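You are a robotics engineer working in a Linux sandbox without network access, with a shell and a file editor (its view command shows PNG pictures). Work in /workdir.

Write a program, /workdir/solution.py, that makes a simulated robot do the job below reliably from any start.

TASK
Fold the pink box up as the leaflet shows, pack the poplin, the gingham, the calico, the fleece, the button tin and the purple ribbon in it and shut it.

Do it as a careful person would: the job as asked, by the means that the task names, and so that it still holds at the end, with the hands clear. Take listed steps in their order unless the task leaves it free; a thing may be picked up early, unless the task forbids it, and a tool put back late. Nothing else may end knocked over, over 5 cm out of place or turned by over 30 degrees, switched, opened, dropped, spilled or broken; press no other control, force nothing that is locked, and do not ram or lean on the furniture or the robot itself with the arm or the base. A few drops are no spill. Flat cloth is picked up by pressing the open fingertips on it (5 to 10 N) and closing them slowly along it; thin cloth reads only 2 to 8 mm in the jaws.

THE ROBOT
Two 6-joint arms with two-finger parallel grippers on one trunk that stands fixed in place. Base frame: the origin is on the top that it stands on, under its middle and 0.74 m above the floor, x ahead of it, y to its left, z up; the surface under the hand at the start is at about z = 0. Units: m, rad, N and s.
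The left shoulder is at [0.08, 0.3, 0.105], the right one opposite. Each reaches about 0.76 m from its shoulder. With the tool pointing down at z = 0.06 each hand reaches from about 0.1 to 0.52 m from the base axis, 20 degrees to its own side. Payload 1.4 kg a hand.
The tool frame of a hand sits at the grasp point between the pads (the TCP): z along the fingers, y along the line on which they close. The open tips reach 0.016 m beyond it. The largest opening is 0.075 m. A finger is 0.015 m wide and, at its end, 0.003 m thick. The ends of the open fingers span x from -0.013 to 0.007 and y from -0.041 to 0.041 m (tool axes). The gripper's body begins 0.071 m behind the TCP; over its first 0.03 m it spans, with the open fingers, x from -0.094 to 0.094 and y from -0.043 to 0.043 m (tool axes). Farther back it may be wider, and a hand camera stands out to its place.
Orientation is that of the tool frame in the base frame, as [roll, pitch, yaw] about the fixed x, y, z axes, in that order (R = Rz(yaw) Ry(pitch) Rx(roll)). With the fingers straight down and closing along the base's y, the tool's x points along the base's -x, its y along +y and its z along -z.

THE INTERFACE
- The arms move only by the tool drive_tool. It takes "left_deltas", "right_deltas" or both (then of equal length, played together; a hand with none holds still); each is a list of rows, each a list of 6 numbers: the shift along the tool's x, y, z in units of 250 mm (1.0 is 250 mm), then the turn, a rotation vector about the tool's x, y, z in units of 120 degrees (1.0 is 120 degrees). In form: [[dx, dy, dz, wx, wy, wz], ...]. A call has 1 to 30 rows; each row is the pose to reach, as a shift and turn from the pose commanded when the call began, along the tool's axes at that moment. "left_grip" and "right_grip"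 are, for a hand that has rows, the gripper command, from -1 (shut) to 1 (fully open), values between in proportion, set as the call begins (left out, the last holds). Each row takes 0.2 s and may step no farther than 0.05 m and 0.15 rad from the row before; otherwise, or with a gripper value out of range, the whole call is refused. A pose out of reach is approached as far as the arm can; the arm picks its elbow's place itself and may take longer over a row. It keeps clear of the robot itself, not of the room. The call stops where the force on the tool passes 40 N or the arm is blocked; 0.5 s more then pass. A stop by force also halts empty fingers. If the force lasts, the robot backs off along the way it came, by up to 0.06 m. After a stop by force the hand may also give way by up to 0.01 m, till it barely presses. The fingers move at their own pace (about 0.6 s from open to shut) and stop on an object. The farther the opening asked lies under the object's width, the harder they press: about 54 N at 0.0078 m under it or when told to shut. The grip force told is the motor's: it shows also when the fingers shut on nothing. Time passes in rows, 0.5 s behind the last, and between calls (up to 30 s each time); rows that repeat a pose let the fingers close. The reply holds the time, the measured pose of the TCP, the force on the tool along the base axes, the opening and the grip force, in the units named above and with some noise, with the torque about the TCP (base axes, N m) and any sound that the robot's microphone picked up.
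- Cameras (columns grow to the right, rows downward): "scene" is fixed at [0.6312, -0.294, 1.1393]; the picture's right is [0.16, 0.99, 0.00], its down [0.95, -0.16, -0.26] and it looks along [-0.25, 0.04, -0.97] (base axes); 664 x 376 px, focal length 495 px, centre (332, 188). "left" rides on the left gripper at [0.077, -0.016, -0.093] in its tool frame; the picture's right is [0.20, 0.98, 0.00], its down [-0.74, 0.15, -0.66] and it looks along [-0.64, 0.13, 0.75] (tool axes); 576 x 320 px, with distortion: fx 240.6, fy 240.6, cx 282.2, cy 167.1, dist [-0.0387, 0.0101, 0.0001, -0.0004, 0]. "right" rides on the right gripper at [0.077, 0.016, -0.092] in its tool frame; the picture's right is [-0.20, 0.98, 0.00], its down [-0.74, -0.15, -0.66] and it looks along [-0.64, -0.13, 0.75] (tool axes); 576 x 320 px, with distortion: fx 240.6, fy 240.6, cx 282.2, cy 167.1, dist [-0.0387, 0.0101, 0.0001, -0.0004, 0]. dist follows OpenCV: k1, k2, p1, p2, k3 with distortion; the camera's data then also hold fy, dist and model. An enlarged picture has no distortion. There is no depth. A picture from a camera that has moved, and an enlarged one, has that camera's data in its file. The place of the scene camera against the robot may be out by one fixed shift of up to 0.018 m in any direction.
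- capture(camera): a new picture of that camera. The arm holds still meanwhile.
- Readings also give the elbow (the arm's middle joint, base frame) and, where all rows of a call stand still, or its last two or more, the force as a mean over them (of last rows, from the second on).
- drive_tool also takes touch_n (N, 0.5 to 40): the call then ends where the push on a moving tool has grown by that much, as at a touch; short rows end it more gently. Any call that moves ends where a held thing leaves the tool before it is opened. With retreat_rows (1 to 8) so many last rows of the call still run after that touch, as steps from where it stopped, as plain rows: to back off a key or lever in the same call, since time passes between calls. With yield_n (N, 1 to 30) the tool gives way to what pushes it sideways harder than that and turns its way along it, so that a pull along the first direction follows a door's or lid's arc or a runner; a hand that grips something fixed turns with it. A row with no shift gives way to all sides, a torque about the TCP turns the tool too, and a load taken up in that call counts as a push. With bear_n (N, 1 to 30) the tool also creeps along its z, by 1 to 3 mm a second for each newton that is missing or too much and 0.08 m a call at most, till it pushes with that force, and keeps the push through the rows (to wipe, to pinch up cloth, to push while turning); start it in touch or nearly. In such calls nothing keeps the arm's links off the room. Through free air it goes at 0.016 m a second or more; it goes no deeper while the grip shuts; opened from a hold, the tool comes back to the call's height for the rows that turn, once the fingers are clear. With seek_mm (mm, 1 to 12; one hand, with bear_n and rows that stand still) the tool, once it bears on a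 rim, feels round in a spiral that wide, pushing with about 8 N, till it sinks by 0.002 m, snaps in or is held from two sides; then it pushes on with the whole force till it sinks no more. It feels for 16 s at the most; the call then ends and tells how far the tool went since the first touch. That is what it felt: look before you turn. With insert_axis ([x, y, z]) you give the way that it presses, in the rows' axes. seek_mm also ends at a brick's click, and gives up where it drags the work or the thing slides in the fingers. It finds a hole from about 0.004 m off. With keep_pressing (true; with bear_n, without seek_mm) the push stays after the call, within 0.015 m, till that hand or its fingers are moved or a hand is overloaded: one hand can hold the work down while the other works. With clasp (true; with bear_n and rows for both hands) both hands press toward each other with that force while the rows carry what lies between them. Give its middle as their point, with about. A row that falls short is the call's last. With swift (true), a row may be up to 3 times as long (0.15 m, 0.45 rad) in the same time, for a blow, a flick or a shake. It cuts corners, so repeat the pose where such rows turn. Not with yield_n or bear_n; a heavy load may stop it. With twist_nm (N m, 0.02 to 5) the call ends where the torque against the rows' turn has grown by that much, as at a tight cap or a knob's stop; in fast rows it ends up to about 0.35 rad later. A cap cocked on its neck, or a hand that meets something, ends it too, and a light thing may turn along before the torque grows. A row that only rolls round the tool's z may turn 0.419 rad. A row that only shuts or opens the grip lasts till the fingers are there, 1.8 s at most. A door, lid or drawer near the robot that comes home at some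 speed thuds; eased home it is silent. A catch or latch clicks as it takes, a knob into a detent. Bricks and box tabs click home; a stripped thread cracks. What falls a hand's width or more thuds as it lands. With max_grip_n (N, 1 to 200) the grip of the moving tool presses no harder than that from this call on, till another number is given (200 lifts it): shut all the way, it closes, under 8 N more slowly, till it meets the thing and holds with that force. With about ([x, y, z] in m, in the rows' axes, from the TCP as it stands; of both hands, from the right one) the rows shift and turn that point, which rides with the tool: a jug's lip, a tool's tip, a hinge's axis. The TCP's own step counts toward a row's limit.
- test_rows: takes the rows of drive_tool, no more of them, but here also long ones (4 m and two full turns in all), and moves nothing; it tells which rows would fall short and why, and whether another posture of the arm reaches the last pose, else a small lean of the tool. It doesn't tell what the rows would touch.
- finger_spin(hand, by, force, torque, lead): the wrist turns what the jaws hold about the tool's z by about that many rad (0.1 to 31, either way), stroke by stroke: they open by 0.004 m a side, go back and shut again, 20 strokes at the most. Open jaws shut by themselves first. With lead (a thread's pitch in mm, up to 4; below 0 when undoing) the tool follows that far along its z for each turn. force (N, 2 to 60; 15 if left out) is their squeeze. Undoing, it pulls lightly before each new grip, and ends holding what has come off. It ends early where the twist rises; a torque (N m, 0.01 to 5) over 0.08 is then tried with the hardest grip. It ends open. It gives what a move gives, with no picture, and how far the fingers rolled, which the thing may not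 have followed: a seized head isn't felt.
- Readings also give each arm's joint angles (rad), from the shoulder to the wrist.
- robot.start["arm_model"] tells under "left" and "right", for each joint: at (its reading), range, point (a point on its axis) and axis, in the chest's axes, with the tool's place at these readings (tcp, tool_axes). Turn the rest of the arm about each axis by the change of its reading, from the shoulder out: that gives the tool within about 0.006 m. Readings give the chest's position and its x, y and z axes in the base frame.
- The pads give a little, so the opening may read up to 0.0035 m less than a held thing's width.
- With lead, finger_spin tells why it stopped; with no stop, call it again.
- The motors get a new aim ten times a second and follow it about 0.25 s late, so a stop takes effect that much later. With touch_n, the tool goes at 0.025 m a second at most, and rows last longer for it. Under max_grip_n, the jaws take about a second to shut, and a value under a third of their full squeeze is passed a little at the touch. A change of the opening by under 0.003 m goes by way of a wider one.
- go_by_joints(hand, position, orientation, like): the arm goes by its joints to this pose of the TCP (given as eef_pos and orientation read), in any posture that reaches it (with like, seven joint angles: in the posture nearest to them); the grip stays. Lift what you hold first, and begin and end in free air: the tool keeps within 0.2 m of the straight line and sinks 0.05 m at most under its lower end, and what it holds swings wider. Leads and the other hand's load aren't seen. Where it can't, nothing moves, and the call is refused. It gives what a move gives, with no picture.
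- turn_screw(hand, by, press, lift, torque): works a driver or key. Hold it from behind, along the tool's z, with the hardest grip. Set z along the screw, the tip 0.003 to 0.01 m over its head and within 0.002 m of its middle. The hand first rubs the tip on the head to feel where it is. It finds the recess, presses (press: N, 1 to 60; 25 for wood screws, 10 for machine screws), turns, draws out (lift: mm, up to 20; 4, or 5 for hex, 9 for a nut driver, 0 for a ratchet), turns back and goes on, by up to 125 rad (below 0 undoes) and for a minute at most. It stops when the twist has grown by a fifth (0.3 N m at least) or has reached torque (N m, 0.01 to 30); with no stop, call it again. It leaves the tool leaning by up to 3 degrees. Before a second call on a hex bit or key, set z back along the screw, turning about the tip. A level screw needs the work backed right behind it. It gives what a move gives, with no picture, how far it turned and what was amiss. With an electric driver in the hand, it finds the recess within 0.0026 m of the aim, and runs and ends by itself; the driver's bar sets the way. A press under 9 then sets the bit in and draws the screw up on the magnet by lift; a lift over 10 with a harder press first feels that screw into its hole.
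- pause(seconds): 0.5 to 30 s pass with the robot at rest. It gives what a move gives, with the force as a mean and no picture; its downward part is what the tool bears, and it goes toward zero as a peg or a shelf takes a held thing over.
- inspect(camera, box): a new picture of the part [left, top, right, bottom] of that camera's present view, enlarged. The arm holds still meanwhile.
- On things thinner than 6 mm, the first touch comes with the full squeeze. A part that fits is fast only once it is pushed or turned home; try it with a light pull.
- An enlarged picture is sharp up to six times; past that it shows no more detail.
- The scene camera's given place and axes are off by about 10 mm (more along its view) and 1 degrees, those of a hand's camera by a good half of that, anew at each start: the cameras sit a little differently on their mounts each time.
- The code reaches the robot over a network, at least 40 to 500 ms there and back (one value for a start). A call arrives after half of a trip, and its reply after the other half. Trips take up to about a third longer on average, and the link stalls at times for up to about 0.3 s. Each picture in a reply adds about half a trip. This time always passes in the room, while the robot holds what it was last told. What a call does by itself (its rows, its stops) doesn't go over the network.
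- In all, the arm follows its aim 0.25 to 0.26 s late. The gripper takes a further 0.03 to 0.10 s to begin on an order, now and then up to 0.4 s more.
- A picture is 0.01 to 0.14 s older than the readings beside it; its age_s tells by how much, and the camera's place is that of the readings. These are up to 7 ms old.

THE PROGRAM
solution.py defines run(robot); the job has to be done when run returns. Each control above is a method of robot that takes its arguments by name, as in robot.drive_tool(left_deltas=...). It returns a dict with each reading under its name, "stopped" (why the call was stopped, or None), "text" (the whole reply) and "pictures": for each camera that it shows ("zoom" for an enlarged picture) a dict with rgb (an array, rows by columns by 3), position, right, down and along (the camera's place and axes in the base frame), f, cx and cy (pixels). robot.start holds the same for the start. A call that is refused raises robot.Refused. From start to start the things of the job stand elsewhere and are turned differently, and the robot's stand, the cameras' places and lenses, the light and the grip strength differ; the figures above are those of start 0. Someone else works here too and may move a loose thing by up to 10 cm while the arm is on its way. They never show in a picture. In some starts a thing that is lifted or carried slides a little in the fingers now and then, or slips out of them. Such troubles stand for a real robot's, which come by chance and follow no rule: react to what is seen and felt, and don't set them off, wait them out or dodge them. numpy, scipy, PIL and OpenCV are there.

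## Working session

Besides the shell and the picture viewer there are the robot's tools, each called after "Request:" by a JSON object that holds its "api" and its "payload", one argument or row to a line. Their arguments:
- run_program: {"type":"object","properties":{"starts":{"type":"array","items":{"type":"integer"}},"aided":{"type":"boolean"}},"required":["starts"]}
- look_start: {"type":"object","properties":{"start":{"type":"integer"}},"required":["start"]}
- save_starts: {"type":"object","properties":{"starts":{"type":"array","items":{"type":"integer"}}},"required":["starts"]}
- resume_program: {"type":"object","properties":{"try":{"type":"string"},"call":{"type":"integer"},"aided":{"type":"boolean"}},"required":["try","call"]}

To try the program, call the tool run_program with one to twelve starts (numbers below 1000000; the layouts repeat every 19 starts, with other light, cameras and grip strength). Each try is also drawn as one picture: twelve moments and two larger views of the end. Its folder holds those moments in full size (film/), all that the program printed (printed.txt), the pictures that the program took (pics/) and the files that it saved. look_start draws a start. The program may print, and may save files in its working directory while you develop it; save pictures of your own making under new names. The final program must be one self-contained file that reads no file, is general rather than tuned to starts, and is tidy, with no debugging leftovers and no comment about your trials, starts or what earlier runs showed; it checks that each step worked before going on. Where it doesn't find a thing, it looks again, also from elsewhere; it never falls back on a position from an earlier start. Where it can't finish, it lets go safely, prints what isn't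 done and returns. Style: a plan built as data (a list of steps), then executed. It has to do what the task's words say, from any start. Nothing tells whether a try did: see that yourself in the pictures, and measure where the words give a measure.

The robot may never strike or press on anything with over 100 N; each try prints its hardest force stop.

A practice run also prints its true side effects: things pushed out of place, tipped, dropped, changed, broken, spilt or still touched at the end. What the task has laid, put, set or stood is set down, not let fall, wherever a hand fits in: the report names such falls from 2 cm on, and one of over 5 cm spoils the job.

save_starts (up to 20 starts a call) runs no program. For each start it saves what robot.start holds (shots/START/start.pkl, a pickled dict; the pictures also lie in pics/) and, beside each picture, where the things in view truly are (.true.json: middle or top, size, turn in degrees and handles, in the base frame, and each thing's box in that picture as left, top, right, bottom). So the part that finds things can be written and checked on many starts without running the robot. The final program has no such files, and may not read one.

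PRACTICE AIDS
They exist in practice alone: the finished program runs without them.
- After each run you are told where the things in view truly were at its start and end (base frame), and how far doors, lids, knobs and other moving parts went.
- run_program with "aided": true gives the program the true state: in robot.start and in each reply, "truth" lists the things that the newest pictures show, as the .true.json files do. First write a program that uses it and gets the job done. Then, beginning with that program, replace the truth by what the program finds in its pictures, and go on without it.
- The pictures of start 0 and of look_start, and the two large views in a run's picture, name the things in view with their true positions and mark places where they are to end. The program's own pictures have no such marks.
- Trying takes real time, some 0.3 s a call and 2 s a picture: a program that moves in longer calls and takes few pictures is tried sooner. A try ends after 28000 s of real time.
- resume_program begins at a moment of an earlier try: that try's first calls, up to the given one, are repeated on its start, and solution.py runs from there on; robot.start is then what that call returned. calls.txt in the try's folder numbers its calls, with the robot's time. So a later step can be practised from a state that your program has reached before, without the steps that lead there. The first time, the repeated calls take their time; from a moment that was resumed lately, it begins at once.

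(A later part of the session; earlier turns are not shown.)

```bash
cd /workdir && cat src/c_picture.py src/d_box.py
```

```text
# ---------------------------------------------------------------- pictures

def sample(image, pixels):
    return map_coordinates(image, [pixels[..., 1], pixels[..., 0]], order=1, mode="nearest")


def blur(image, sigma):
    return cv2.GaussianBlur(image, (0, 0), sigma)


def grow(mask, size):
    return cv2.dilate(mask.astype(np.uint8), np.ones((size, size), np.uint8)) > 0


class Picture:
    """A picture freed of distortion, its camera's pose, and what its colours tell."""

    def __init__(self, data):
        self.f, self.centre = data["f"], vec(data["cx"], data["cy"]) - 0.5
        left, _, right = np.linalg.svd(np.c_[data["right"], data["down"], data["along"]])
        self.camera = pose(data["position"], left @ right)
        self.joints = None
        rgb = np.asarray(data["rgb"], np.float32)
        if data.get("dist") is not None:
            lens = lambda fy: vec((self.f, 0, self.centre[0]), (0, fy, self.centre[1]), (0, 0, 1))
            rgb = cv2.undistort(rgb, lens(data["fy"]), vec(*data["dist"]), None, lens(self.f))
        self.rgb = rgb
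        r, g, b = cv2.split(blur(rgb, 0.8))
        total = r + g + b + 30
        self.light = np.log(total)
        self.rosy = r + b - 2 * g
        self.pink = (self.rosy > 0.05 * total) & (r > b)
        self.green = (g - r > 0.035 * total) & (g >= b)
        smooth = cv2.blur(rgb, (5, 5))
        top, colour = smooth.max(2), np.ptp(smooth, axis=2)
        overhead = self.camera[2, 3] > 0.7
        robot = ((top < 125) & (colour < 14)) | (overhead & (colour < 0.13 * top))
        self.hidden = np.float32(grow(~grow(~robot, 5), 11 if overhead else 15))
        self.evidence = (2 * np.float32(self.pink) - 1) * (1 - self.hidden)

    def project(self, points):
        """The pixels of the points, and their depths."""
        local = apply(inv(self.camera), points)
        depth = np.maximum(local[..., 2], 1e-3)
        return self.centre + self.f * local[..., :2] / depth[..., None], depth

    def rays(self, pixels):
        local = np.concatenate([(pixels - self.centre) / self.f, np.ones_like(pixels[..., :1])], -1)
        return local @ self.camera[:3, :3].T

    def shows(self, pixels):
        inside = ((pixels > 4) & (pixels < vec(*self.light.shape[::-1]) - 5)).all(-1)
        return inside & (sample(self.hidden, pixels) < 0.5)

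    def from_above(self, image, corner, size, cell, height=0.0):
        """The image laid on a level plane: columns along x and rows along y, from that corner."""
        corners = vec((0, 0), (1, 0), (1, 1), (0, 1)) * size
        pixels = self.project(np.c_[corner + corners * cell, [height] * 4])[0]
        warp = cv2.getPerspectiveTransform(np.float32(pixels), np.float32(corners))
        return cv2.warpPerspective(np.float32(image), warp, tuple(size))


# ---------------------------------------------------------------- the box
# The box's frame: the origin under the middle of its floor, x to its right, y toward the lid, z up.

CARD = 3 * MM


def mirrored(half):
    return half + [(-x, y) for x, y in half[::-1]]


def panel_table():
    """name: (parent, a point of the crease, the way the panel runs from it, outline), flat and in mm."""
    table = {
        "floor": (None, (0, 0), (0, 1), mirrored([(101.5, -71.6), (101.5, 71.6)])),
        "front wall": ("floor", (0, -71.6), (0, -1), mirrored([(103, -110.6), (103, -71.6)])),
        "wall top": ("front wall", (0, -110.6), (0, -1), mirrored([(99, -117.2), (99, -110.6)])),
        "inner wall": ("wall top", (0, -117.2), (0, -1), mirrored(
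            [(38.8, -154), (38.8, -156.8), (73.5, -156.8), (73.5, -154), (95.8, -154), (98.8, -117.2)])),
        "back wall": ("floor", (0, 71.6), (0, 1), mirrored([(102, 71.6), (102, 110.3)])),
        "lid": ("back wall", (0, 110.3), (0, 1), mirrored([(97.4, 110.3), (97.4, 243.4)])),
        "flap": ("lid", (0, 243.4), (0, 1), mirrored([(92.6, 243.4), (80.2, 275.4)])),
    }
    for side, s in (("left", -1), ("right", 1)):
        for name, parent, point, way, outline in (
                ("side", "floor", (101.5, 0), (1, 0), [(101.5, -68.2), (140.7, -68.2), (140.7, 68.2), (101.5, 68.2)]),
                ("front ear", f"{side} side", (122, -68.2), (0, -1),
                 [(105.2, -68.2), (105.2, -117.6), (129, -117.6), (138.8, -98.4), (138.8, -68.2)]),
                ("back ear", f"{side} side", (122, 68.2), (0, 1),
                 [(138.8, 68.2), (138.8, 95.4), (128.6, 115.4), (105.2, 115.4), (105.2, 68.2)]),
                ("wing", "lid", (96.8, 180), (1, 0), [(96.8, 119), (109.4, 124), (116.4, 131), (122.3, 140.2),
                                                      (128.1, 152), (128.1, 225.6), (96.8, 238.7)])):
            table[f"{side} {name}"] = (parent, (s * point[0], point[1]), (s * way[0], way[1]),
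                                       [(s * x, y) for x, y in outline[::s]])
    return table


class Panel:
    def __init__(self, name, parent, point, way, outline):
        self.name, self.parent = name, parent
        self.crease = mm(*point, 1.5)
        self.way = vec(*way, 0)
        self.axis = np.cross(self.way, Z)
        self.outline = mm(*[(x, y, 1.5) for x, y in outline])
        rim, along = [], []
        for a, b in zip(self.outline, np.roll(self.outline, -1, 0)):
            length = norm(b - a)
            for d in np.linspace(3 * MM, length - 3 * MM, int(length / (5 * MM))) if length > 9 * MM else []:
                rim.append(a + d * unit(b - a))
                along.append(unit(b - a))
        self.rim, self.along = np.array(rim), np.array(along)


PANELS = {name: Panel(name, *entry) for name, entry in panel_table().items()}


def lineage(name):
    return [] if name is None else [name] + lineage(PANELS[name].parent)


def in_front(camera, corners):
    """The part of a polygon that lies in front of a camera."""
    depth = apply(inv(camera), corners)[:, 2] - 0.02
    if depth.min() > 0:
        return corners
    kept = []
    for a, b, da, db in zip(corners, np.roll(corners, -1, 0), depth, np.roll(depth, -1)):
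        kept += [a] * int(da > 0) + ([a + (b - a) * da / (da - db)] if da * db < 0 else [])
    return np.array(kept)


class Box:
    """Where the box is believed to lie, and how far each crease is folded."""

    def __init__(self, T, angles=None):
        self.T = T
        self.angles = dict(angles or dict.fromkeys(PANELS, 0.0))

    def changed(self, angles):
        return Box(self.T, {**self.angles, **angles})

    def frames(self):
        """For each panel, the motion from its place in the flat blank to where it is."""
        frames = {None: self.T}
        for name, panel in PANELS.items():
            frames[name] = frames[panel.parent] @ turned(panel.crease, panel.axis * self.angles[name])
        return frames

    def cover(self, picture, frames=None):
        """The part of a picture that the box should cover."""
        frames = frames or self.frames()
        mask = np.zeros(picture.light.shape, np.float32)
        for name, panel in PANELS.items():
            for face in (-CARD / 2, CARD / 2):
                corners = in_front(picture.camera, apply(frames[name], panel.outline + face * Z))
                if len(corners) > 2:
                    cv2.fillPoly(mask, [np.int32(16 * picture.project(corners)[0])], 1, shift=4)
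        return mask

    def agreement(self, pictures):
        """How many pixels the box would cover that are pink, less those that are not."""
        frames = self.frames()
        return sum(float(np.vdot(picture.evidence, self.cover(picture, frames))) for picture in pictures)

    def outline_matches(self, picture, reach):
        """Points of the box's outline, each with the plane through the camera of the edge seen near it."""
        frames = self.frames()
        names = np.concatenate([[name] * len(panel.rim) for name, panel in PANELS.items()])
        middle = np.vstack([apply(frames[name], panel.rim) for name, panel in PANELS.items()])
        along = np.vstack([panel.along @ frames[name][:3, :3].T for name, panel in PANELS.items()])
        face = np.vstack([np.tile(frames[name][:3, 2], (len(panel.rim), 1)) for name, panel in PANELS.items()])
        eye = picture.camera[:3, 3]
        out = unit(np.cross(along, middle - eye))
        out *= np.sign((out * np.cross(along, face)).sum(1))[:, None]
        points = middle + face * np.sign((out * face).sum(1))[:, None] * CARD / 2
        pixels, depth = picture.project(points)
        across = unit((out @ picture.camera[:3, :3])[:, :2])
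        beside = lambda offsets: pixels[:, None] + offsets[None, :, None] * across[:, None]
        free = sample(self.cover(picture, frames), beside(vec(2, 3.5, 5))).max(1) < 0.5
        offsets = np.arange(-reach - 1, reach + 1.1, 0.5)
        profile = sample(picture.rosy, beside(offsets))
        drop, offsets = profile[:, :-4] - profile[:, 4:], offsets[2:-2]
        best = drop.max(1)
        weight = np.maximum(drop - 0.4 * best[:, None], 0) * (abs(offsets - offsets[drop.argmax(1)][:, None]) < 2.6)
        shift = (weight * offsets).sum(1) / (weight.sum(1) + 1e-9)
        seen = pixels + across * shift[:, None]
        good = free & picture.shows(pixels) & picture.shows(seen) & (best > 15) & (abs(shift) < reach - 1) & (depth > 0.03)
        planes = np.c_[across, -(across * (seen - picture.centre)).sum(1) / picture.f] * (picture.f / depth)[:, None]
        return names[good], points[good], planes[good]

    def stepped(self, x, creases):
        """The box shifted (mm) and turned along its own axes, and with the creases folded further."""
        return Box(self.T @ pose(x[:3] * MM, rot(x[3:6])),
                   {**self.angles, **{name: self.angles[name] + d for name, d in zip(creases, x[6:])}})

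    def fitted(self, pictures, doubt, moved=10):
        """The box as the pictures show it. doubt tells how far each crease may be off, moved how far the box."""
        creases = list(doubt)
        spread = np.r_[moved, moved, 0.3, 0.15, 0.15, moved / 3, list(doubt.values())]
        x = np.zeros(len(spread))
        for size in (1, 1, 0.5, 0.25, 0.12):
            for i in np.flatnonzero(spread * size > 1):
                trials = [x + np.eye(len(x))[i] * spread[i] * size * k for k in (0, -0.5, 0.5, -1, 1)]
                x = max(trials, key=lambda t: self.stepped(t, creases).agreement(pictures) - 10 * norm(t / spread) ** 2)
        for reach in (12, 8, 6, 4, 4):
            box = self.stepped(x, creases)
            rows, errors = map(np.concatenate, zip(*[box.equations(picture, creases, reach) for picture in pictures]))
            change = np.zeros(len(x))
            for _ in range(6):
                weights = 0.2 / (1 + ((errors + rows @ change) * 4 / reach) ** 2)
                normal = rows.T @ (weights[:, None] * rows) + np.diag(spread ** -2.0)
                change = -np.linalg.solve(normal, rows.T @ (weights * errors) + x / spread ** 2)
            x = x + change
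        box = self.stepped(x, creases)
        box.support = int((abs(errors + rows @ change) < 1.5).sum())
        box.doubt = dict(zip(["x", "y", "z", "roll", "pitch", "yaw"] + creases, np.diag(np.linalg.inv(normal)) ** 0.5))
        return box

    def equations(self, picture, creases, reach):
        """The misfit of each matched point in pixels, and how it changes with each number of stepped()."""
        names, points, planes = self.outline_matches(picture, reach)
        normals = planes @ picture.camera[:3, :3].T
        frames = self.frames()
        columns = [normals @ self.T[:3, :3] * MM, np.cross(points - self.T[:3, 3], normals) @ self.T[:3, :3] * DEG]
        for name in creases:
            moves = np.isin(names, [other for other in PANELS if name in lineage(other)])
            lever = points - apply(frames[name], PANELS[name].crease)
            columns.append((moves * (np.cross(lever, normals) @ frames[name][:3, :3] @ PANELS[name].axis) * DEG)[:, None])
        return np.hstack(columns), (normals * (points - picture.camera[:3, 3])).sum(1)
```

```bash
cd /workdir && cat src/e_calibrate.py src/f_job.py dev/harness.py dev/mk.sh dev/dry.py dev/lg.sh dev/st.py
```

```text
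# ---------------------------------------------------------------- finding the blank, calibrating the arms

MAP_CORNER, MAP_SIZE, MAP_CELL = vec(-0.25, -0.95), np.array([300, 400]), 4 * MM
FINGER_APEX = mm((6.4, 39.3, 15.5), (6.4, -39.3, 15.5))


def find_blank(scene):
    """The flat blank's pose in the scene camera's picture, and the share of it that shows."""
    evidence = scene.from_above(1.0 * scene.pink - 2.0 * scene.green, MAP_CORNER, MAP_SIZE, MAP_CELL)
    half, middle = 62, mm(0, 60, 0)
    best = (-np.inf, None)
    for yaw in range(0, 360, 2):
        shape = np.zeros((2 * half + 1,) * 2, np.float32)
        for panel in PANELS.values():
            corners = ((panel.outline - middle) @ rot(Z * yaw).T)[:, :2] / MAP_CELL + half
            cv2.fillPoly(shape, [np.int32(16 * corners)], 1, shift=4)
        _, score, _, cell = cv2.minMaxLoc(cv2.matchTemplate(evidence, shape / shape.sum(), cv2.TM_CCORR))
        if score > best[0]:
            best = (score, flat(*(MAP_CORNER + (vec(*cell) + half) * MAP_CELL), yaw) @ pose(-middle))
    return best[1], best[0]


def calibration_poses(arm, T, count):
    """Safe and very different postures from which the hand's camera sees most of the flat blank."""
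    rim = apply(T, np.vstack([panel.outline for panel in PANELS.values()]))
    postures = []
    for x, y, z, yaw, roll, lean in itertools.product(
            (0.27, 0.35, 0.43), rim[:, 1].mean() + vec(-0.16, -0.08, 0, 0.08, 0.16, 0.24), (0.09, 0.14),
            range(-175, 126, 25), (-40, -20, 0, 20, 40), (-40, -20, 0, 25)):
        P = pose((x, y, z), rot(Z * yaw) @ rot(-Y * lean) @ rot(X * roll) @ DOWN)
        local = apply(inv(P @ arm.mount), rim)
        u, v = (local[:, :2] / np.maximum(local[:, 2:], 1e-3)).T
        hull = apply(P, HAND_HULL)
        shown = np.mean((abs(u) < 1.1) & (v > -0.65) & (v < 0.3))
        if shown > 0.35 and (hull.min(0) > (0.19, -0.65, 0.055)).all() and arm.slack(P) > 0.08:
            postures.append((-shown, *arm.joints(P)))
    if len(postures) < count:
        raise Failed("the blank cannot be looked at from enough sides")
    postures = np.array(sorted(postures))[:8 * count, 1:]
    chosen = [postures[norm(postures - postures.mean(0)).argmax()]]
    while len(chosen) < count:
        chosen.append(postures[norm(postures[:, None] - chosen).min(1).argmax()])
    tour = [arm.joints(arm.goal)]
    while chosen:
        tour.append(chosen.pop(norm(chosen - tour[-1]).argmin()))
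    return [arm.true_pose(q) for q in tour[1:]]


def roughly_placed(pictures, T):
    """The blank's pose, shifted to where one hand's pictures agree with it best."""
    for size in (20, 7):
        T = max((pose(size * mm(a, b, 0)) @ T for a in range(-2, 3) for b in range(-2, 3)),
                key=lambda P: Box(P).agreement(pictures))
    return T


def camera_over_blank(picture, T):
    """The camera's pose in the flat blank's frame, and a matrix that weighs errors of that pose."""
    blank = Box(np.eye(4))
    guess = inv(T) @ picture.camera

    def agreement(camera):
        picture.camera = camera
        return blank.agreement([picture])

    for size in (3, 1):
        guess = max((guess @ pose(R=rot(size * vec(a, b, 0))) for a in range(-2, 3) for b in range(-2, 3)), key=agreement)
    picture.camera = guess
    for reach in (20, 14, 10, 6, 4, 4):
        _, points, planes = blank.outline_matches(picture, reach)
        if len(points) < 70:
            return None
        local = apply(inv(picture.camera), points)
        fit = least_squares(lambda x: (apply(inv(pose(x[:3] * MM, rot(x[3:]))), local) * planes).sum(1),
                            np.zeros(6), loss="cauchy", f_scale=reach / 5)
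        picture.camera = picture.camera @ pose(fit.x[:3] * MM, rot(fit.x[3:]))
    if np.mean(abs(fit.fun) < 0.7) < 0.8:
        return None
    spread = 0.25 * np.linalg.inv(fit.jac.T @ fit.jac + 1e-6 * np.eye(6)) + np.diag([0.4 ** 2] * 3 + [0.12 ** 2] * 3)
    return picture.camera, np.linalg.cholesky(np.linalg.inv(spread)).T


def scene_camera(picture, T):
    """The scene camera's pose, corrected so that it sees the flat blank where the hands found it."""
    blank = Box(find_blank(picture)[0]).fitted([picture], {}, 5)
    given = picture.camera = T @ inv(blank.T) @ picture.camera
    _, points, planes = Box(T).outline_matches(picture, 4)
    moved = lambda x: pose(x[:3] * MM) @ turned(T[:3, 3], x[3:]) @ given
    misfit = lambda x: np.r_[(apply(inv(moved(x)), points) * planes).sum(1), x / vec(10, 10, 30, 1, 1, 1)]
    return moved(least_squares(misfit, np.zeros(6), loss="cauchy", f_scale=0.5).x)


def finger_apexes(pictures, mount):
    """The pixels of the two open fingertips, which stand still in all pictures of a hand's camera."""
    light = np.exp(np.percentile([picture.light for picture in pictures], 70, axis=0))
    local = apply(inv(mount), FINGER_APEX)
    apexes = []
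    for u, v in np.int32(pictures[0].centre + pictures[0].f * local[:, :2] / local[:, 2:]):
        patch = cv2.resize(light[v - 40:v + 50, u - 45:u + 45], None, fx=4, fy=4, interpolation=cv2.INTER_CUBIC)
        labels = cv2.connectedComponents(np.uint8(patch < (np.percentile(patch, 3) + np.median(patch)) / 2))[1]
        rows, columns = np.nonzero(labels == np.bincount(labels[labels > 0]).argmax())
        apexes.append(vec(u - 45, v - 40) + vec(columns[rows < rows.min() + 12].mean(), rows.min()) / 4 - 0.375)
    return np.array(apexes)


def fit_arm(arm, pictures, T):
    """Fit the arm's base, joint offsets and camera mount to its pictures of the flat blank, lying at T."""
    apexes = finger_apexes(pictures, arm.mount)
    rough = roughly_placed(pictures, T)
    sights = [(picture.joints + arm.sag(picture.joints), camera_over_blank(picture, rough)) for picture in pictures]
    sights = [(q, inv(T @ found[0]), found[1]) for q, found in sights if found]
    if len(sights) < 0.6 * len(pictures):
        raise Failed(f"the {arm.side} camera does not find the blank")
    spread = vec(30, 30, 8, 0.5, 1.5, 3, 0.01, 0.7, 0.7, 3, 3, 3, 8, 8, 8, 0.5, 0.5, 0.5)

    def unpack(x):
        return (pose(x[:3] * MM) @ turned(T[:3, 3], x[3:6]), x[6:12] * DEG,
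                pose(x[12:15] * MM) @ arm.mount @ pose(R=rot(x[15:])))

    def misfit(x):
        base, offset, mount = unpack(x)
        errors = [(weight, seen @ base @ arm.chain(q + offset)[2] @ mount) for q, seen, weight in sights]
        local = apply(inv(mount), FINGER_APEX)
        tips = pictures[0].centre + pictures[0].f * local[:, :2] / local[:, 2:] - apexes
        return np.concatenate([weight @ np.r_[E[:3, 3] / MM, rotvec(E[:3, :3])] for weight, E in errors]
                              + [tips.ravel() / 0.6, x / spread])

    fit = least_squares(misfit, np.zeros(18), x_scale=spread)
    fit = least_squares(misfit, fit.x, x_scale=spread, loss="cauchy", f_scale=2.5)
    if np.mean(abs(fit.fun) < 3) < 0.85:
        raise Failed(f"the {arm.side} camera's pictures of the blank disagree")
    arm.base, arm.offset, arm.mount = unpack(fit.x)
    arm.goal = arm.true_pose(arm.solve(arm.command))
    return fit


# ---------------------------------------------------------------- the job

class Job:
    def __init__(self, robot):
        self.body = Body(robot)
        self.left, self.right = self.body.arms
        self.home = {arm.side: arm.joints(arm.goal) for arm in self.body.arms}
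        self.box = None

    def park(self, arm):
        q = self.home[arm.side] + vec(-0.9 if arm is self.right else 0, 0, 0, 0, 0, 0)
        self.body.travel(arm, arm.true_pose(q), above=90)

    def calibrate(self):
        body = self.body
        T, share = find_blank(body.picture())
        for arm, count in ((self.right, 12), (self.left, 9)):
            pictures = []
            for P in calibration_poses(arm, T, count):
                body.travel(arm, P, above=50, gap=OPEN)
                pictures.append(body.picture(arm))
            if arm is self.right:
                T = roughly_placed(pictures, T)
            fit = fit_arm(arm, pictures, T)
            log(arm.side, (len(fit.fun) - 22) // 6, fit.x, np.sqrt(np.mean(fit.fun ** 2)), fit.fun[-22:-18])
            self.park(arm)
        body.scene_camera = scene_camera(body.picture(), T)
        self.box = Box(T)

    # ---- looking

    def look(self, arm, doubt=None, moved=10):
        picture = self.body.picture(arm)
        self.box = self.box.fitted([picture], doubt or {}, moved)
        return picture

    # ---- poses on the box

    def on_panel(self, box, name, along, depth, lean, flip, lift=0):
        """The hand with a panel between its pads, the tips depth mm from the crease and along mm along it."""
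        panel = PANELS[name]
        R = axes_along(-panel.way, flip * panel.axis) @ rot(-Y * lean)
        point = panel.crease + (along * panel.axis + depth * panel.way) * MM
        return pose(Z * lift * MM) @ box.frames()[name] @ tip_at(point, R)

    @staticmethod
    def choose(arm, options, way, enough=0.15):
        """The first option whose way the arm follows with ease, or else the one that suits it best."""
        rated = []
        for option in options:
            rated.append((min(arm.slack(T) for T in way(option)), option))
            if rated[-1][0] > enough:
                break
        slack, option = max(rated, key=lambda entry: entry[0])
        if slack < 0.01:
            raise Failed(f"the work is out of the {arm.side} arm's reach")
        return option

    def pin(self, point, force=6):
        """Hold the box down with the left hand's fingertips on a point of it."""
        arm, point = self.left, apply(self.box.T, point)
        out = unit((point - arm.foot) * vec(1, 1, 0))
        at = lambda lean, z: tip_at(point + Z * z * MM, axes_along(out * np.tan(lean * DEG) - Z, -out))
        way = lambda lean: [at(lean, 60), at(lean, 15)] + [arm.pressing(at(lean, 0), -Z * f) for f in (0, force / 2, force)]
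        way = way(self.choose(arm, range(10, 46, 2), way))
        self.body.travel(arm, way[0], gap=0)
        self.body.move(arm, way[1:], step=20, rest=1)
        self.unpin_way = way[::-1]

    def unpin(self):
        self.body.move(self.left, self.unpin_way, step=25)
        self.park(self.left)


import builtins, pickle, glob, os, traceback
np.set_printoptions(precision=2,suppress=True,linewidth=220)
def log(*a):
    with open('log.txt','a') as f: builtins.print(*[round(float(x),2) if isinstance(x,(float,np.floating)) else x for x in a],file=f)
AB={'left side':'LS','right side':'RS','left front ear':'LFE','right front ear':'RFE','front wall':'FW','wall top':'WT','inner wall':'IW','left back ear':'LBE','right back ear':'RBE','back wall':'BW','lid':'LID','left wing':'LW','right wing':'RW','flap':'FL'}
TN={'left wing':'left lid wing','right wing':'right lid wing','flap':'lid flap'}
class Spy:
    n=0; truth={}; fresh=set(); job=None; k=0
    def __init__(s,robot): s.r=robot; s.start=robot.start; s.Refused=robot.Refused
    def __getattr__(s,k):
        def f(**kw):
            r=getattr(s.r,k)(**kw); Spy.n+=1
            if k=='drive_tool': Spy.fresh=set()
            if r.get('truth'): Spy.truth={**Spy.truth,**{t['name']:t for t in r['truth']}}; Spy.fresh|={t['name'] for t in r['truth']}
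            if r.get('stopped'): log('STOP',Spy.n,r['stopped'][:150])
            for l in r['text'].split('\n'):
                if 'out of reach' in l or 'sound' in l or 'click' in l or 'thud' in l: log('NOTE',Spy.n,l[:200])
            return r
        return f
def tang(n):
    k='pink box '+TN.get(n,n); return Spy.truth[k]['now'] if k in Spy.fresh else None
def tr():
    t=Spy.truth.get('pink box'); s='T[%s %s %s]'%(t['centre'],t['yaw'],t['tilt']) if t and 'pink box' in Spy.fresh else ''
    return s+''.join(' %s%.0f'%(a,tang(n)) for n,a in AB.items() if tang(n) is not None and abs(tang(n))>1.5)
def est(b):
    return 'E[%s %.1f %s]'%(b.T[:3,3]*1e3,yaw_of(b.T),getattr(b,'support',''))+''.join(' %s%.0f'%(a,b.angles[n])+('~%.0f'%b.doubt[n] if getattr(b,'doubt',{}).get(n,0)>1.5 else '') for n,a in AB.items() if abs(b.angles[n])>1.5)
def show(arm,tag='',T=None):
    B=Spy.job.box.T; T=arm.goal if T is None else T
    log(tag,arm.side[0],'tip',np.round(apply(inv(B)@arm.now,TIP)*1e3,1),'err',np.round(B[:3,:3].T@(apply(arm.now,TIP)-apply(T,TIP))*1e3,1),np.round(B[:3,:3].T@rotvec(arm.now[:3,:3]@T[:3,:3].T),1),'F',np.round(B[:3,:3].T@arm.force,1),'M',np.round(B[:3,:3].T@arm.torque,2),'gap %.1f'%arm.gap,tr())
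def draw(box,pic,tag=''):
    im=np.ascontiguousarray(np.clip(pic.rgb,0,255).astype(np.uint8)[...,::-1]); fr=box.frames()
    for n,p in PANELS.items():
        c=in_front(pic.camera,apply(fr[n],p.outline))
        if len(c)>2: cv2.polylines(im,[np.int32(16*pic.project(c)[0])],True,(255,0,0),1,cv2.LINE_AA,4)
    return im
_fitted=Box.fitted
def _fit(self,pictures,doubt,moved=10,**k):
    b=_fitted(self,pictures,doubt,moved,**k); log(' fit',Spy.n,est(b),'|',tr())
    for i,p in enumerate(pictures): cv2.imwrite('fit_%04d_%d.png'%(Spy.n,i),draw(b,p))
    pickle.dump(dict(T=self.T,angles=self.angles,doubt=doubt,moved=moved,k=k,pics=[dict(rgb=np.clip(p.rgb+.5,0,255).astype(np.uint8),f=p.f,cx=p.centre[0]+.5,cy=p.centre[1]+.5,position=p.camera[:3,3],right=p.camera[:3,0],down=p.camera[:3,1],along=p.camera[:3,2]) for p in pictures],truth={n:tang(n) for n in AB},out=(b.T,b.angles)),open('fit_%04d.pkl'%Spy.n,'wb'))
    return b
Box.fitted=_fit
_slack=Arm.slack
def why(arm,Ts): log('# why',[(round(float(arm.slack(T)),2),int(np.argmin(np.minimum(arm.joints(T)-JOINT_LOW,JOINT_HIGH-arm.joints(T))))+1) for T in Ts])
def checkpoint(job,i,name):
    robot=job.body.robot; r=robot.pause(seconds=0.5); job.body.robot=None
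    pickle.dump((i,Spy.n,Spy.truth,flatten(job)),open('state_%s_%s.pkl'%(r['clock'],r['right_eef_pos'][0]),'wb')); job.body.robot=robot
    log('== done',i,name,'call',Spy.n,'t',r['clock'])
def flatten(job):
    d={k:v for k,v in job.__dict__.items() if k not in('body','left','right','box')}
    return d,job.left.__dict__,job.right.__dict__,job.box.__dict__,{k:v for k,v in job.body.__dict__.items() if k not in('left','right','arms','robot')}
def restore(robot):
    fs=sorted(glob.glob('/workdir/runs/*/state_*.pkl'),key=lambda f:(abs(float(f.split('state_')[1].split('_')[0])-robot.start['clock'])+100*abs(float(f[:-4].split('_')[-1])-robot.start['right_eef_pos'][0]),-os.path.getmtime(f)))
    i,Spy.n,Spy.truth,(d,l,r,b,bd)=pickle.load(open(fs[0],'rb')); log('resumed',fs[0][14:],robot.start['clock'])
    def mk(c,d): o=c.__new__(c); o.__dict__.update(d); return o
    job=mk(Job,d); job.left,job.right,job.box,job.body=mk(Arm,l),mk(Arm,r),mk(Box,b),mk(Body,bd)
    job.body.robot=robot; job.body.left,job.body.right=job.body.arms=job.left,job.right
    return job,i+1
def run(robot):
    robot=Spy(robot)
    job,first=restore(robot) if robot.start.get('clock',0)>1 else (Job(robot),0)
    Spy.job=job
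    try:
        for i,step in enumerate(PLAN):
            if i>=(globals().get('FIRST') or first if first else 0):
                execute(job,step) if 'execute' in globals() else step[0](job,*step[1:])
                checkpoint(job,i,getattr(step[0],'__name__',step[0]))
    except Exception: log('Trace',' < '.join('%s:%s'%(f.name,f.line[:70]) for f in traceback.extract_tb(__import__('sys').exc_info()[2])[:0:-1]),'\n',traceback.format_exc().splitlines()[-1])
#!/bin/bash
cd /workdir; cat src/[a-y]_*.py dev/harness.py $@ > solution.py; python3 -m py_compile solution.py
# kinematic dry run: dry.py RUN CALL
import sys,glob,pickle,os
src=open('/workdir/solution.py').read(); os.makedirs('/tmp/dry',exist_ok=True); os.chdir('/tmp/dry')
exec(compile(src,'/workdir/solution.py','exec'))
f=[f for f in glob.glob(f'/workdir/runs/{sys.argv[1]}*/state_*.pkl') if pickle.load(open(f,'rb'))[1]==int(sys.argv[2])][0]
i,n,_,(d,l,r,b,bd)=pickle.load(open(f,'rb')); ST=pickle.load(open('/workdir/shots/15/start.pkl','rb'))
class Mock:
    Refused=RuntimeError
    def __init__(s):
        s.T={'left':l['command'],'right':r['command']}; s.g={'left':.075,'right':.075}; s.t=float(f.split('state_')[1].split('_')[0]); s.start=s.rep(); s.start['right_eef_pos'][0]=float(f[:-4].split('_')[-1])
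    def rep(s):
        o=dict(stopped=None,text='',clock=round(s.t,1))
        for h,T in s.T.items(): o.update({h+'_eef_pos':list(T[:3,3]),h+'_orientation':Rotation.from_matrix(T[:3,:3]).as_euler('xyz'),h+'_force':[0,0,0],h+'_torque':[0,0,0],h+'_finger_gap':s.g[h]})
        return o
    def drive_tool(s,**k):
        for h in s.T:
            if h+'_deltas' in k: x=np.array(k[h+'_deltas'][-1]); s.T[h]=s.T[h]@pose(x[:3]*.25,rot(x[3:]*120)); s.t+=.2*len(k[h+'_deltas'])+.7
            if h+'_grip' in k: s.g[h]=max(.002,(k[h+'_grip']+1)*.0375)
        return s.rep()
    def pause(s,seconds): s.t+=seconds; return s.rep()
    def capture(s,camera): return dict(pictures=ST['pictures'],text='')
Box.fitted=lambda s,*a,**k:s.changed({'back wall':10} if 12<s.angles['back wall']<20 else {})
_log=log
def log(*a):
    if len(sys.argv)>3 or str(a[0]).startswith(('Trace','==','#')) or 'Error' in str(a[0]) or 'Failed' in str(a[0]): print(*a)
run(Mock())
#!/bin/bash
# log of last run + sheet: lg.sh [glob cols scale first last]
cd /workdir; d=$(ls -dt runs/* | head -1); echo $d; sed "$HIDE" $d/log.txt | cut -c1-260
[ -n "$1" ] && python3 dev/sheet.py pics/a.png ${2:-3} ${3:-0.75} $(ls $d/$1*.png | grep -v /000_ | sed -n ${4:-1},${5:-12}p)
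true
# load a checkpoint for offline kinematics: from st import *
import glob,pickle,os
os.makedirs('/tmp/dry',exist_ok=True)
exec(compile(open('/workdir/solution.py').read(),'/workdir/solution.py','exec')); os.chdir('/tmp/dry')
def state(run,call):
    f=[f for f in glob.glob(f'/workdir/runs/{run}*/state_*.pkl') if pickle.load(open(f,'rb'))[1]==call][0]
    class R: start=dict(clock=float(f.split('state_')[1].split('_')[0]),right_eef_pos=[float(f[:-4].split('_')[-1])])
    return restore(R)[0]
def lim(arm,Ts):
    s=[(arm.slack(T),int(np.argmin(np.minimum(arm.joints(T)-JOINT_LOW,JOINT_HIGH-arm.joints(T))))+1) for T in Ts]; return '%5.2f/%d'%min(s)
```

```bash
cd /workdir && for f in x1 y1 y2 y3 y4 y5 y6 z1; do echo "#### $f"; cat dev/$f.py; done; grep PLAN dev/z[2-5].py
```

```text
#### x1
def drag(j,target,F=10,step=20,k0=.5,lean=5,pt=mm(0,50,0)):
    arm=j.right; b=j.body; A=flat(*j.box.T[:2,3],yaw_of(j.box.T)); d=wrap(yaw_of(target)-yaw_of(A))
    u=unit(apply(target,pt)-apply(A,pt))
    def ps(t,z,f,k=0,e=0):
        p=apply(A,pt)*(1-t)+apply(target,pt)*t+e
        return arm.pressing(tip_at(p+Z*z*MM,rot(Z*d*(t-.5))@rot(-Y*lean)@DOWN),-Z*f+u*f*k)
    b.travel(arm,ps(0,25,0),above=25,gap=OPEN)
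    b.move(arm,[ps(0,3,0),ps(0,3,F/2),ps(0,3,F)]+[ps(t,3,F,k0) for t in np.linspace(0,1,5)],step=step,rest=1); show(arm,'dragged',ps(1,3,0))
    tip=apply(arm.now,TIP)
    b.move(arm,[ps(1,3,0),ps(1,50,0)]); 
    j.box=Box(find_blank(b.picture())[0]); j.look(None,moved=5)
    log(F,step,k0,lean,'tip moved',1e3*(tip-apply(A,pt)),'blank',1e3*(apply(j.box.T,pt)-apply(A,pt)),d,wrap(yaw_of(j.box.T)-yaw_of(A)))
def lk(j):
    j.body.travel(j.right,pose((.3,-.32,.12),rot(-Y*5)@DOWN)); j.look(j.right,moved=5)
def hold(j,name,angle,along,depth,lean,dz=0,flip=1):
    p=PANELS[name]; F=j.box.changed({name:angle}).frames()[name]
    R=axes_along(-p.way,flip*p.axis)@rot(-Y*lean)
    return pose(Z*dz*MM)@F@tip_at(p.crease+(along*p.axis+depth*p.way)*MM,R)
def side(j,name):
    arm=j.right; b=j.body; s=PANELS[name].axis[1]
    ps=lambda a,d,dz=0: hold(j,name,a,-40*s,d,35,dz,s)
    log([round(arm.slack(ps(a,12)),2) for a in (40,60,90,120,145)],arm.slack(ps(40,55)))
    b.travel(arm,ps(40,28,30),above=20)
    b.move(arm,[ps(40,28),ps(40,6)],step=15,rest=1); show(arm,'in'); b.picture(arm)
    b.move(arm,[ps(40,12,1)],gap=0,rest=4); show(arm,'shut'); b.picture(arm)
    a0=40
    for a in (40,60,90,110,130,145):
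        b.move(arm,[ps(x,12,1) for x in np.linspace(a0,a,6)],rest=2); show(arm,a)
        b.grip(arm,OPEN); b.picture(arm); log('  open',tr())
        if a<145: b.grip(arm,0)
        a0=a
    b.move(arm,[ps(130,20),ps(110,70)]); log(tr())
    b.robot.pause(seconds=30); b.picture(); log('  30s',tr())
PLAN=[(Job.calibrate,),(drag,flat(.45,-.32,90),16),(drag,flat(.35,-.32,90),10),(drag,flat(.45,-.32,90),10,7),(drag,flat(.45,-.42,90),10),(drag,flat(.43,-.36,130),10),(drag,flat(.45,-.32,90),10,20,.5,25),(drag,flat(.527,-.32,90),12,10,.6,25),(drag,flat(.53,-.32,90),12,10,.6),(lk,),(side,'left side')]
#### y1
def seen(j,arm,tag=''): j.body.picture(arm); log(tag,tr())
def adopt(j):
    for n in AB:
        if tang(n) is not None: j.box.angles[n]=tang(n)
def zoom(j,pt=mm(0,0,20),w=70):
    p=j.body.picture(); u,v=p.project(apply(j.box.T,pt))[0]
    if hasattr(j.body.robot.r,'inspect'): j.body.robot.inspect(camera='scene',box=[int(max(0,u-w)),int(max(0,v-w*.56)),int(min(663,u+w)),int(min(375,v+w*.56))])
def view(j,moved=10,at=None):
    b=j.body; c=j.box.T[:3,3]
    b.travel(j.right,at if at is not None else b.within_reach(j.right,pose((max(.25,c[0]-.1),c[1],.125),rot(-Y*5)@DOWN)),gap=OPEN)
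    s=b.picture(); adopt(j); p=b.picture(j.right); adopt(j)
    j.box=j.box.fitted([s,p],{n:3 for n,a in j.box.angles.items() if abs(a)>3},moved)
def side(j,name,then):
    arm=j.right; b=j.body; s=PANELS[name].axis[1]; A=j.box.T; W=flat(.41,-.33,90)
    def ps(lean,T,a,d,lift=0): return j.on_panel(Box(T,{**j.box.angles,name:a}),name,-40*s,d,lean,s,lift)
    ways=lambda l:([ps(l,A,40,28,30),ps(l,A,40,28),ps(l,A,40,3)],[ps(l,A,40,15,1)],[ps(l,A,50,15,8),ps(l,W,70,15,8)]+[ps(l,W,a,16,1) for a in range(80,145,9)],[ps(l,W,a,16,2) for a in (130,115,100)]+[ps(l,W,90,16,8),ps(l,then,90,16,8),ps(l,then,82,16,1)],[ps(l,then,82,50)])
    l=j.choose(arm,range(10,40,2),lambda l:sum(ways(l),[])); w=ways(l); log('# lean',l)
    b.travel(arm,w[0][0],above=20,gap=OPEN); b.move(arm,w[0],step=15,rest=1)
    b.move(arm,w[1],gap=0,rest=4); show(arm,'shut')
    b.move(arm,w[2],step=25,rest=1); show(arm,'over'); b.robot.pause(seconds=15)
    b.move(arm,w[3],step=25,rest=1); b.grip(arm,20); b.move(arm,w[4])
    j.box=Box(then,{**j.box.angles,name:78}); view(j)
def ears(j,end,pin,top=150):
    arm=j.right; b=j.body
    b.travel(arm,b.within_reach(arm,pose((.48,-.42,.1),DOWN)),gap=0)
    j.pin(pin); show(j.left,'pin')
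    for sd in ('left','right'):
        name=f'{sd} {end} ear'; P=PANELS[name]
        F=lambda a:j.box.changed({name:a}).frames()[name]
        pt=lambda a,off=8.5:apply(F(a),P.crease+P.way*.028-Z*off*MM)
        w=F(top)[:3,:3]@P.way; yaw=wrap(np.arctan2(w[1],w[0])/DEG,180)
        way=lambda l:[tip_at(p,rot(-Y*l)@rot(Z*yaw)@DOWN) for p in [pt(0,22)+Z*.04,pt(0,22)]+[pt(a) for a in np.linspace(0,top,12)]+[pt(top-30),pt(top-50),pt(top-60)+Z*.04]]
        l=j.choose(arm,range(0,40,3),way); way=way(l); log('# lean',l,yaw)
        b.travel(arm,way[0]); b.move(arm,way[1:-3],step=12,rest=3); show(arm,'pushed'); seen(j,arm)
        b.move(arm,way[-3:],step=15); seen(j,arm,'free'); j.box.angles[name]=75
    j.unpin(); view(j)
PLAN=[None]*10+[(side,'left side',flat(.541,-.33,90)),(side,'right side',flat(.41,-.33,90)),(ears,'front',mm(90,170,3))]
#### y2
def carry(j,name,along,stops,depth=16):
    arm=j.right; b=j.body; A=j.box.T; a0=j.box.angles[name]
    path=[A]
    for S in stops: path+=[between(path[-1],S,t) for t in np.linspace(0,1,5)[1:]]
    def ways(o):
        l,f=o; ps=lambda T,d,lift=0,a=a0: j.on_panel(Box(T,{**j.box.angles,name:a}),name,along,d,l,f,lift)
        return [ps(A,60),ps(A,depth)],[ps(T,depth,5) for T in path]+[ps(path[-1],depth)],[ps(path[-1],60)]
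    o=j.choose(arm,[(l,f) for l in (0,10,-10,20,-20) for f in (1,-1)],lambda o:sum(ways(o),[])); w=ways(o); log('# carry',o)
    b.travel(arm,w[0][0],gap=30); b.move(arm,w[0],step=20); b.grip(arm,0); show(arm,'shut')
    b.move(arm,w[1],step=25,turn=6,rest=1); b.grip(arm,30); b.move(arm,w[2])
    j.box=Box(path[-1],j.box.angles); view(j)
def probe(j,arm,Ts,tag=''):
    if not hasattr(j.body.robot.r,'test_rows'): return
    ds=[inv(arm.command)@arm.chain(arm.joints(T))[2] for T in Ts]
    r=j.body.robot.test_rows(**{arm.side+'_deltas':[np.r_[T[:3,3]/.25,rotvec(T[:3,:3])/120].tolist() for T in ds]})
    log('probe',tag,r['text'][:600],list(r))
def pin2(j,point,force=6,spin=90):
    arm,point=j.left,apply(j.box.T,point); out=unit((point-arm.foot)*vec(1,1,0))
    at=lambda lean,z: tip_at(point+Z*z*MM,axes_along(out*np.tan(lean*DEG)-Z,-out)@rot(Z*spin))
    way=lambda lean:[at(lean,50),at(lean,15)]+[arm.pressing(at(lean,0),-Z*f) for f in (0,force/2,force)]
    l=j.choose(arm,range(34,56,2),way); way=way(l); log('# pin lean',l)
    j.body.travel(arm,way[0],gap=0); j.body.move(arm,way[1:],step=20,rest=1); j.unpin_way=way[::-1]
def ears(j,end,pin,top=155,F=2):
    arm=j.right; b=j.body
    b.travel(arm,b.within_reach(arm,pose((.35,-.45,.1),DOWN)),gap=0)
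    pin2(j,pin); show(j.left,'pin')
    for sd in ('left','right'):
        name=f'{sd} {end} ear'; P=PANELS[name]
        Fr=lambda a:j.box.changed({name:a}).frames()[name]
        pt=lambda a,off=6:apply(Fr(a),P.crease+P.way*.030-Z*off*MM)
        def way(o):
            R=rot(X*o[1])@rot(Z*o[0])@DOWN
            return [tip_at(p,R) for p in (pt(0,22)+Z*.04,pt(0,22))]+[arm.pressing(tip_at(pt(a),R),Fr(a)[:3,2]*F*min(1,a/90)) for a in np.linspace(0,top,12)]+[tip_at(p,R) for p in (pt(top-30),pt(top-50),pt(top-60)+Z*.04)]
        o=j.choose(arm,[(90,10),(80,10),(70,0)],way); way=way(o); log('# opt',o)
        probe(j,arm,way,name)
        b.travel(arm,way[0]); b.move(arm,way[1:8],step=12,rest=1); show(arm,'half',tip_at(pt(top*5/11),way[0][:3,:3])); seen(j,arm)
        b.move(arm,way[8:-3],step=12,rest=3); show(arm,'pushed',tip_at(pt(top),way[0][:3,:3])); seen(j,arm); seen(j,j.left)
        b.move(arm,way[-3:],step=15); seen(j,arm,'free'); j.box.angles[name]=75
    j.unpin(); view(j)
PLAN=[None]*12+[(carry,'right side',-40,[flat(.48,-.33,100),flat(.46,-.35,150),flat(.35,-.36,180)]),(ears,'front',mm(0,-135,3))]
#### y3
def on_ear(box,name,flip,lean,up,out=37):
    """tips `up` mm from the side's crease, flip=1: tool +x toward the ear's crease"""
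    P=PANELS[name]; S=PANELS[P.parent]
    R=axes_along(-S.way-P.way*np.tan(lean*DEG),-flip*P.way)
    return box.frames()[name]@tip_at(vec(S.crease[0],P.crease[1],P.crease[2])+(S.way*up+P.way*out)*MM,R)
def ear(j,name,top=150,sa=86,hold=10,pitch=3):
    arm=j.right; b=j.body; sd=PANELS[name].parent; s0=j.box.angles[sd]; a0=j.box.angles[name]
    def ways(o):
        ps=lambda a,s,up,p=0: on_ear(Box(j.box.T@turned(PANELS[name].crease,PANELS[name].axis*p),{**j.box.angles,name:a,sd:s}),name,*o,up)
        return [ps(a0,s0,55),ps(a0,s0,15)],[ps(a,sa,15,pitch) for a in np.linspace(a0,top,13)],[ps(a,s0,15) for a in np.linspace(top,93,7)[1:]],[ps(93,s0,55)]
    o=j.choose(arm,[(1,0),(-1,15),(-1,10),(-1,0)],lambda o:sum(ways(o),[]),.08); w=ways(o); log('# ear',o)
    b.travel(arm,w[0][0],gap=24,above=45); b.move(arm,w[0],step=20); b.grip(arm,0); show(arm,'shut')
    b.move(arm,w[1],turn=7,rest=1); show(arm,'turn'); b.robot.pause(seconds=hold)
    b.move(arm,w[2],rest=1); show(arm,'back'); b.grip(arm,24); b.move(arm,w[3])
    j.box.angles[name]=89; view(j,20)
PLAN=[None]*13+[(ear,'right front ear'),(ear,'left front ear')]
#### y4
def prebend(j,name='left front ear',top=62):
    arm=j.right; b=j.body; sd=PANELS[name].parent; s0=j.box.angles[sd]; a0=j.box.angles[name]; P=PANELS['front wall']
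    ps=lambda a,s,up,p=0: on_ear(Box(j.box.T@turned(P.crease,-P.axis*p),{**j.box.angles,name:a,sd:s}),name,-1,10,up)
    b.travel(arm,ps(a0,s0,55),gap=24,above=45); b.move(arm,[ps(a0,s0,12)],step=20); b.grip(arm,0); show(arm,'shut')
    b.move(arm,[arm.pressing(ps(92,88,12,p),-Z*3*min(1,p/25)) for p in (5,25,45,top)],turn=5,rest=1); show(arm,top,ps(92,88,12,top))
    b.robot.pause(seconds=12)
    b.move(arm,[ps(90,88,12,p) for p in (40,25,10)]+[ps(a0,s0,12)],rest=1); b.grip(arm,16); b.move(arm,[ps(a0,s0,55)])
    j.box.angles['front wall']=30; view(j,20)
def fw(j,top=97,lean=10,D=27):
    arm=j.right; b=j.body; name='front wall'; a0=j.box.angles[name]; h=max(a0+2,29)
    def ps(a,d,h=None):
        T=j.on_panel(j.box.changed({name:a}),name,0,d,lean,-1)
        return T if h is None else tip_at(apply(T,TIP),ps(h,d)[:3,:3])
    b.travel(arm,ps(a0,105,h),gap=24,above=45)
    b.move(arm,[ps(a0,50,h),ps(a0+2,D,h)],step=12,rest=1); show(arm,'in')
    b.grip(arm,0); show(arm,'shut')
    b.move(arm,[arm.pressing(ps(a,D),-Z*1.5) for a in (40,55,70,85,top)],turn=5,rest=1); show(arm,top,ps(top,D)); b.robot.pause(seconds=20)
    b.move(arm,[ps(a,D) for a in (80,65,52)],rest=1); b.grip(arm,24); b.move(arm,[ps(52,105)])
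    j.box.angles[name]=50; view(j,10)
PLAN=[None]*15+[(prebend,),(fw,)]
#### y5
def wt(j,lean=10,th=68,w=78):
    arm=j.right; b=j.body; a0=j.box.angles['front wall']
    ps=lambda a,w,d=2: j.on_panel(j.box.changed({'front wall':a,'wall top':w}),'wall top',0,d,lean,-1)
    why(arm,[ps(a0,0,60),arm.pressing(ps(th,w),-Z*3)])
    b.travel(arm,ps(a0,0,60),gap=24,above=60); b.move(arm,[ps(a0,0)],step=15); b.grip(arm,0); show(arm,'shut')
    for t in (.3,.6,1): b.move(arm,[arm.pressing(ps(th,w*t),-Z*3)],turn=5,rest=1); show(arm,t,ps(th,w*t))
    b.move(arm,[ps(a0,w/2)],turn=5,rest=1); b.grip(arm,24); b.move(arm,[ps(a0,w/2,60)])
    j.box.angles['wall top']=w/2; view(j,10)
def roll(j,lean=5):
    arm=j.right; b=j.body; a0=j.box.angles['front wall']; w0=j.box.angles['wall top']
    def ps(a,w,i,h,g,f,back=False,off=0):
        F=j.box.changed({'front wall':a,'wall top':w,'inner wall':i}).frames()['inner wall']
        R=j.on_panel(j.box.changed({'front wall':h}),'front wall',0,0,lean,-1)[:3,:3]
        tool=mm(0,-g/2-6,6) if back else mm(0,-g/2-(3 if a+w+i-h<90 else 0),16)
        return arm.pressing(tip_at(apply(F,mm(0,-154 if back else -144,0))+Z*off*MM,R,tool),-Z*f,tool)
    G=50
    b.travel(arm,ps(a0,w0,0,130,G,0,True,20),gap=G,above=90)
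    for s in [(a0,w0,0,130,G,1,True,-4),(a0-2,56,3,130,G,3.5,True),(58,68,5,130,G,4.5,True),(78,66,5,130,G,4.5,True),(92,66,5,120,G,4.5),(92,76,8,110,G,5),(90,90,10,95,G,6),(90,90,25,90,G,7)]:
        b.move(arm,[ps(*s)],step=8,turn=4,gap=s[4],rest=1)
    R=j.on_panel(j.box.changed({'front wall':90}),'front wall',0,0,lean,-1)[:3,:3]
    pd=lambda y,z,g,f: arm.pressing(tip_at(apply(j.box.T,mm(0,y,z)),R,mm(0,-g/2,16)),-Z*f)
    for s in [(-40,20,40,6),(-40,10,38,6),(-40,3,38,6),(-46,3,27,3),(-52,3,20,1),(-58,3,14,1),(-63,3,9,1)]:
        b.move(arm,[pd(*s)],step=8,gap=s[2],rest=2); show(arm,s,pd(*s[:3],0)); b.picture(arm)
    b.grip(arm,0); show(arm,'squeezed'); b.grip(arm,24); b.move(arm,[ps(90,90,90,90,8,0,False,50)])
    j.box=j.box.changed({'front wall':90,'wall top':90,'inner wall':90}); view(j)
PLAN=[None]*16+[(fw,91),(wt,),(roll,)]
#### y6
def press_side(j,name,top=154,along=0):
    arm=j.right; b=j.body; s=PANELS[name].axis[1]; a0=j.box.angles[name]
    ps=lambda l,a,d,lift=0: j.on_panel(j.box.changed({name:a}),name,along,d,l,s,lift)
    ways=lambda l:([ps(l,a0,55),ps(l,a0,19)],[arm.pressing(ps(l,a,19),-Z*1) for a in np.linspace(a0,top,8)],[ps(l,a,19) for a in np.linspace(top,92,6)[1:]],[ps(l,92,55)])
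    l=j.choose(arm,range(0,20,2),lambda l:sum(ways(l),[])); w=ways(l); log('# lean',l)
    b.travel(arm,w[0][0],gap=24,above=50); b.move(arm,w[0],step=20); b.grip(arm,0)
    b.move(arm,w[1],rest=1); show(arm,'over'); b.robot.pause(seconds=15); b.move(arm,w[2],rest=1); b.grip(arm,24); b.move(arm,w[3])
    j.box.angles[name]=89; view(j)
PLAN=[None]*15+[(ear,'right front ear',150,88),(lambda j:(j.box.angles.update({'left front ear':-19}),ear(j,'left front ear',150,85)),),(carry,'left side',0,[flat(.35,-.39,183)]),(prebend,),(fw,91),(wt,10,62,84),(roll,)]
#### z1
def tipped(box,name,p):
    P=PANELS[name]; return Box(box.T@turned(P.crease,-P.axis*p),box.angles)
def bw(j,top=92,holds=(15,),t0=25,name='left side'):
    arm=j.right; b=j.body; s=PANELS[name].axis[1]
    def ps(f,p,d=15): return j.on_panel(tipped(j.box,'back wall',p),name,20*s,d,-t0*f*s,f)
    ways=lambda o:([ps(o,0,55),ps(o,0)],[arm.pressing(ps(o,p),-Z*2*min(1,p/20)) for p in np.linspace(0,top,14)],[ps(o,p) for p in np.linspace(top,0,14)],[ps(o,0,55)])
    o=j.choose(arm,(1,-1),lambda o:sum(ways(o),[]),.1); w=ways(o); log('# bw',o)
    b.travel(arm,w[0][0],gap=30,above=45); b.move(arm,w[0],step=20)
    for h in holds:
        b.grip(arm,0); show(arm,'shut')
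        b.move(arm,w[1],step=25,turn=6,rest=1); j.body.picture(); show(arm,'tipped',ps(o,top))
        for k in range(0,h,30): b.robot.pause(seconds=min(30,h-k))
        show(arm,'held',ps(o,top))
        b.move(arm,w[2],step=25,rest=1); b.grip(arm,30); seen(j,None,'after %d'%h)
    b.move(arm,w[3]); j.box.angles['back wall']=top*.5; view(j)
def at_crease(name,x,y,yaw): return flat(x,y,yaw)@pose(-PANELS[name].crease*vec(1,1,0))
def over(j,name,W,top=150,hold=15,d=19,L=31.5):
    arm=j.right; b=j.body; A=j.box.T; an=j.box.angles; a0=an[name]; p=an['back wall']; h=max(a0,30-p if name=='flap' else 30)
    def ways(o):
        ps=lambda t,q,a,d: j.on_panel(tipped(Box(between(A@pose(PANELS[name].crease),W@pose(PANELS[name].crease),t)@pose(-PANELS[name].crease),{**an,name:a}),'back wall',p*q),name,0,d,*o)
        d0=d-L*(1-np.cos((h-a0)*DEG))
        return [ps(0,0,h,55),ps(0,0,h,d0)],[ps(0,0,h,d),ps(0,.3,55,d),ps(.3,.7,70,d),ps(.6,1,85,d),ps(1,1,min(top,105),d)]+[arm.pressing(ps(1,1,a,d),-Z) for a in np.linspace(min(115,top),top,5)],[ps(1,1,a,d) for a in np.linspace(top,.7*top+5,5)]+[ps(1,0,.7*top-15,d)],[ps(1,0,.7*top-15,55)]
    o=j.choose(arm,[(l*f2,f) for l in (0,5,10) for f2 in (1,-1) for f in (1,-1)],lambda o:sum(ways(o),[]),.08); w=ways(o); log('# over',o)
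    b.travel(arm,w[0][0],gap=42,above=45); b.move(arm,w[0],step=15,rest=1); seen(j,arm,'in'); b.grip(arm,0); seen(j,arm); show(arm,'shut')
    b.move(arm,w[1],step=25,turn=6,rest=1); b.picture(); show(arm,'over'); seen(j,arm); b.robot.pause(seconds=hold)
    b.move(arm,w[2],rest=1); b.grip(arm,24); b.move(arm,w[3]); j.box=Box(W,{**an,name:.7*top-16}); view(j,15)
PLAN=[None]*22+[(carry,'left side',0,[flat(.36,-.34,155)]),(ear,'right back ear',150,88),(ear,'left back ear',150,88),(bw,36,(1,),10),
 (carry,'left side',0,[at_crease('flap',.26,-.5,128)]),(over,'flap',at_crease('flap',.28,-.5,152))]
def fix(j): j.box.angles.update({'left side':92,'right side':91})
PLAN=[None]*28+[(fix,),(carry,'left side',0,[at_crease('left wing',.27,-.36,68)]),(over,'left wing',at_crease('left wing',.29,-.36,103)),(fix,),
(carry,'left side',0,[at_crease("right wing",.27,-.32,114)]),(over,'right wing',at_crease('right wing',.29,-.29,72))]
dev/z2.py:PLAN=[None]*34+[(fix,),(carry,'left side',0,[flat(.36,-.31,130)]),(fix,),(bw,76,(10,),15),(fix,),(carry,'left side',-20,[flat(.35,-.17,155)]),(shut,),(let,1)]
dev/z2.py:PLAN[40]=(shut,)
dev/z2.py:PLAN[38]=(lambda j:j.box.angles.update({'left side':84}),)
dev/z2.py:PLAN[40]=(lambda j:(j.box.angles.update({'right side':84}),shut(j)),)
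dev/z4.py:PLAN=[None]*25+[(lambda j:(ease(j),bw(j,36,(1,),10)),),(ease,),(carry,'left side',0,[at_crease('flap',.26,-.5,128)]),(over,'flap',at_crease('flap',.28,-.5,152),108,3),
dev/z4.py:PLAN+=[(ease,),(shut,),(let,1)]
dev/z5.py:PLAN=[None]*29+[(ease,),(carry,'left side',0,[at_crease('left wing',.27,-.36,68)]),(over,'left wing',at_crease('left wing',.29,-.36,103),100,1),(ease,),
```

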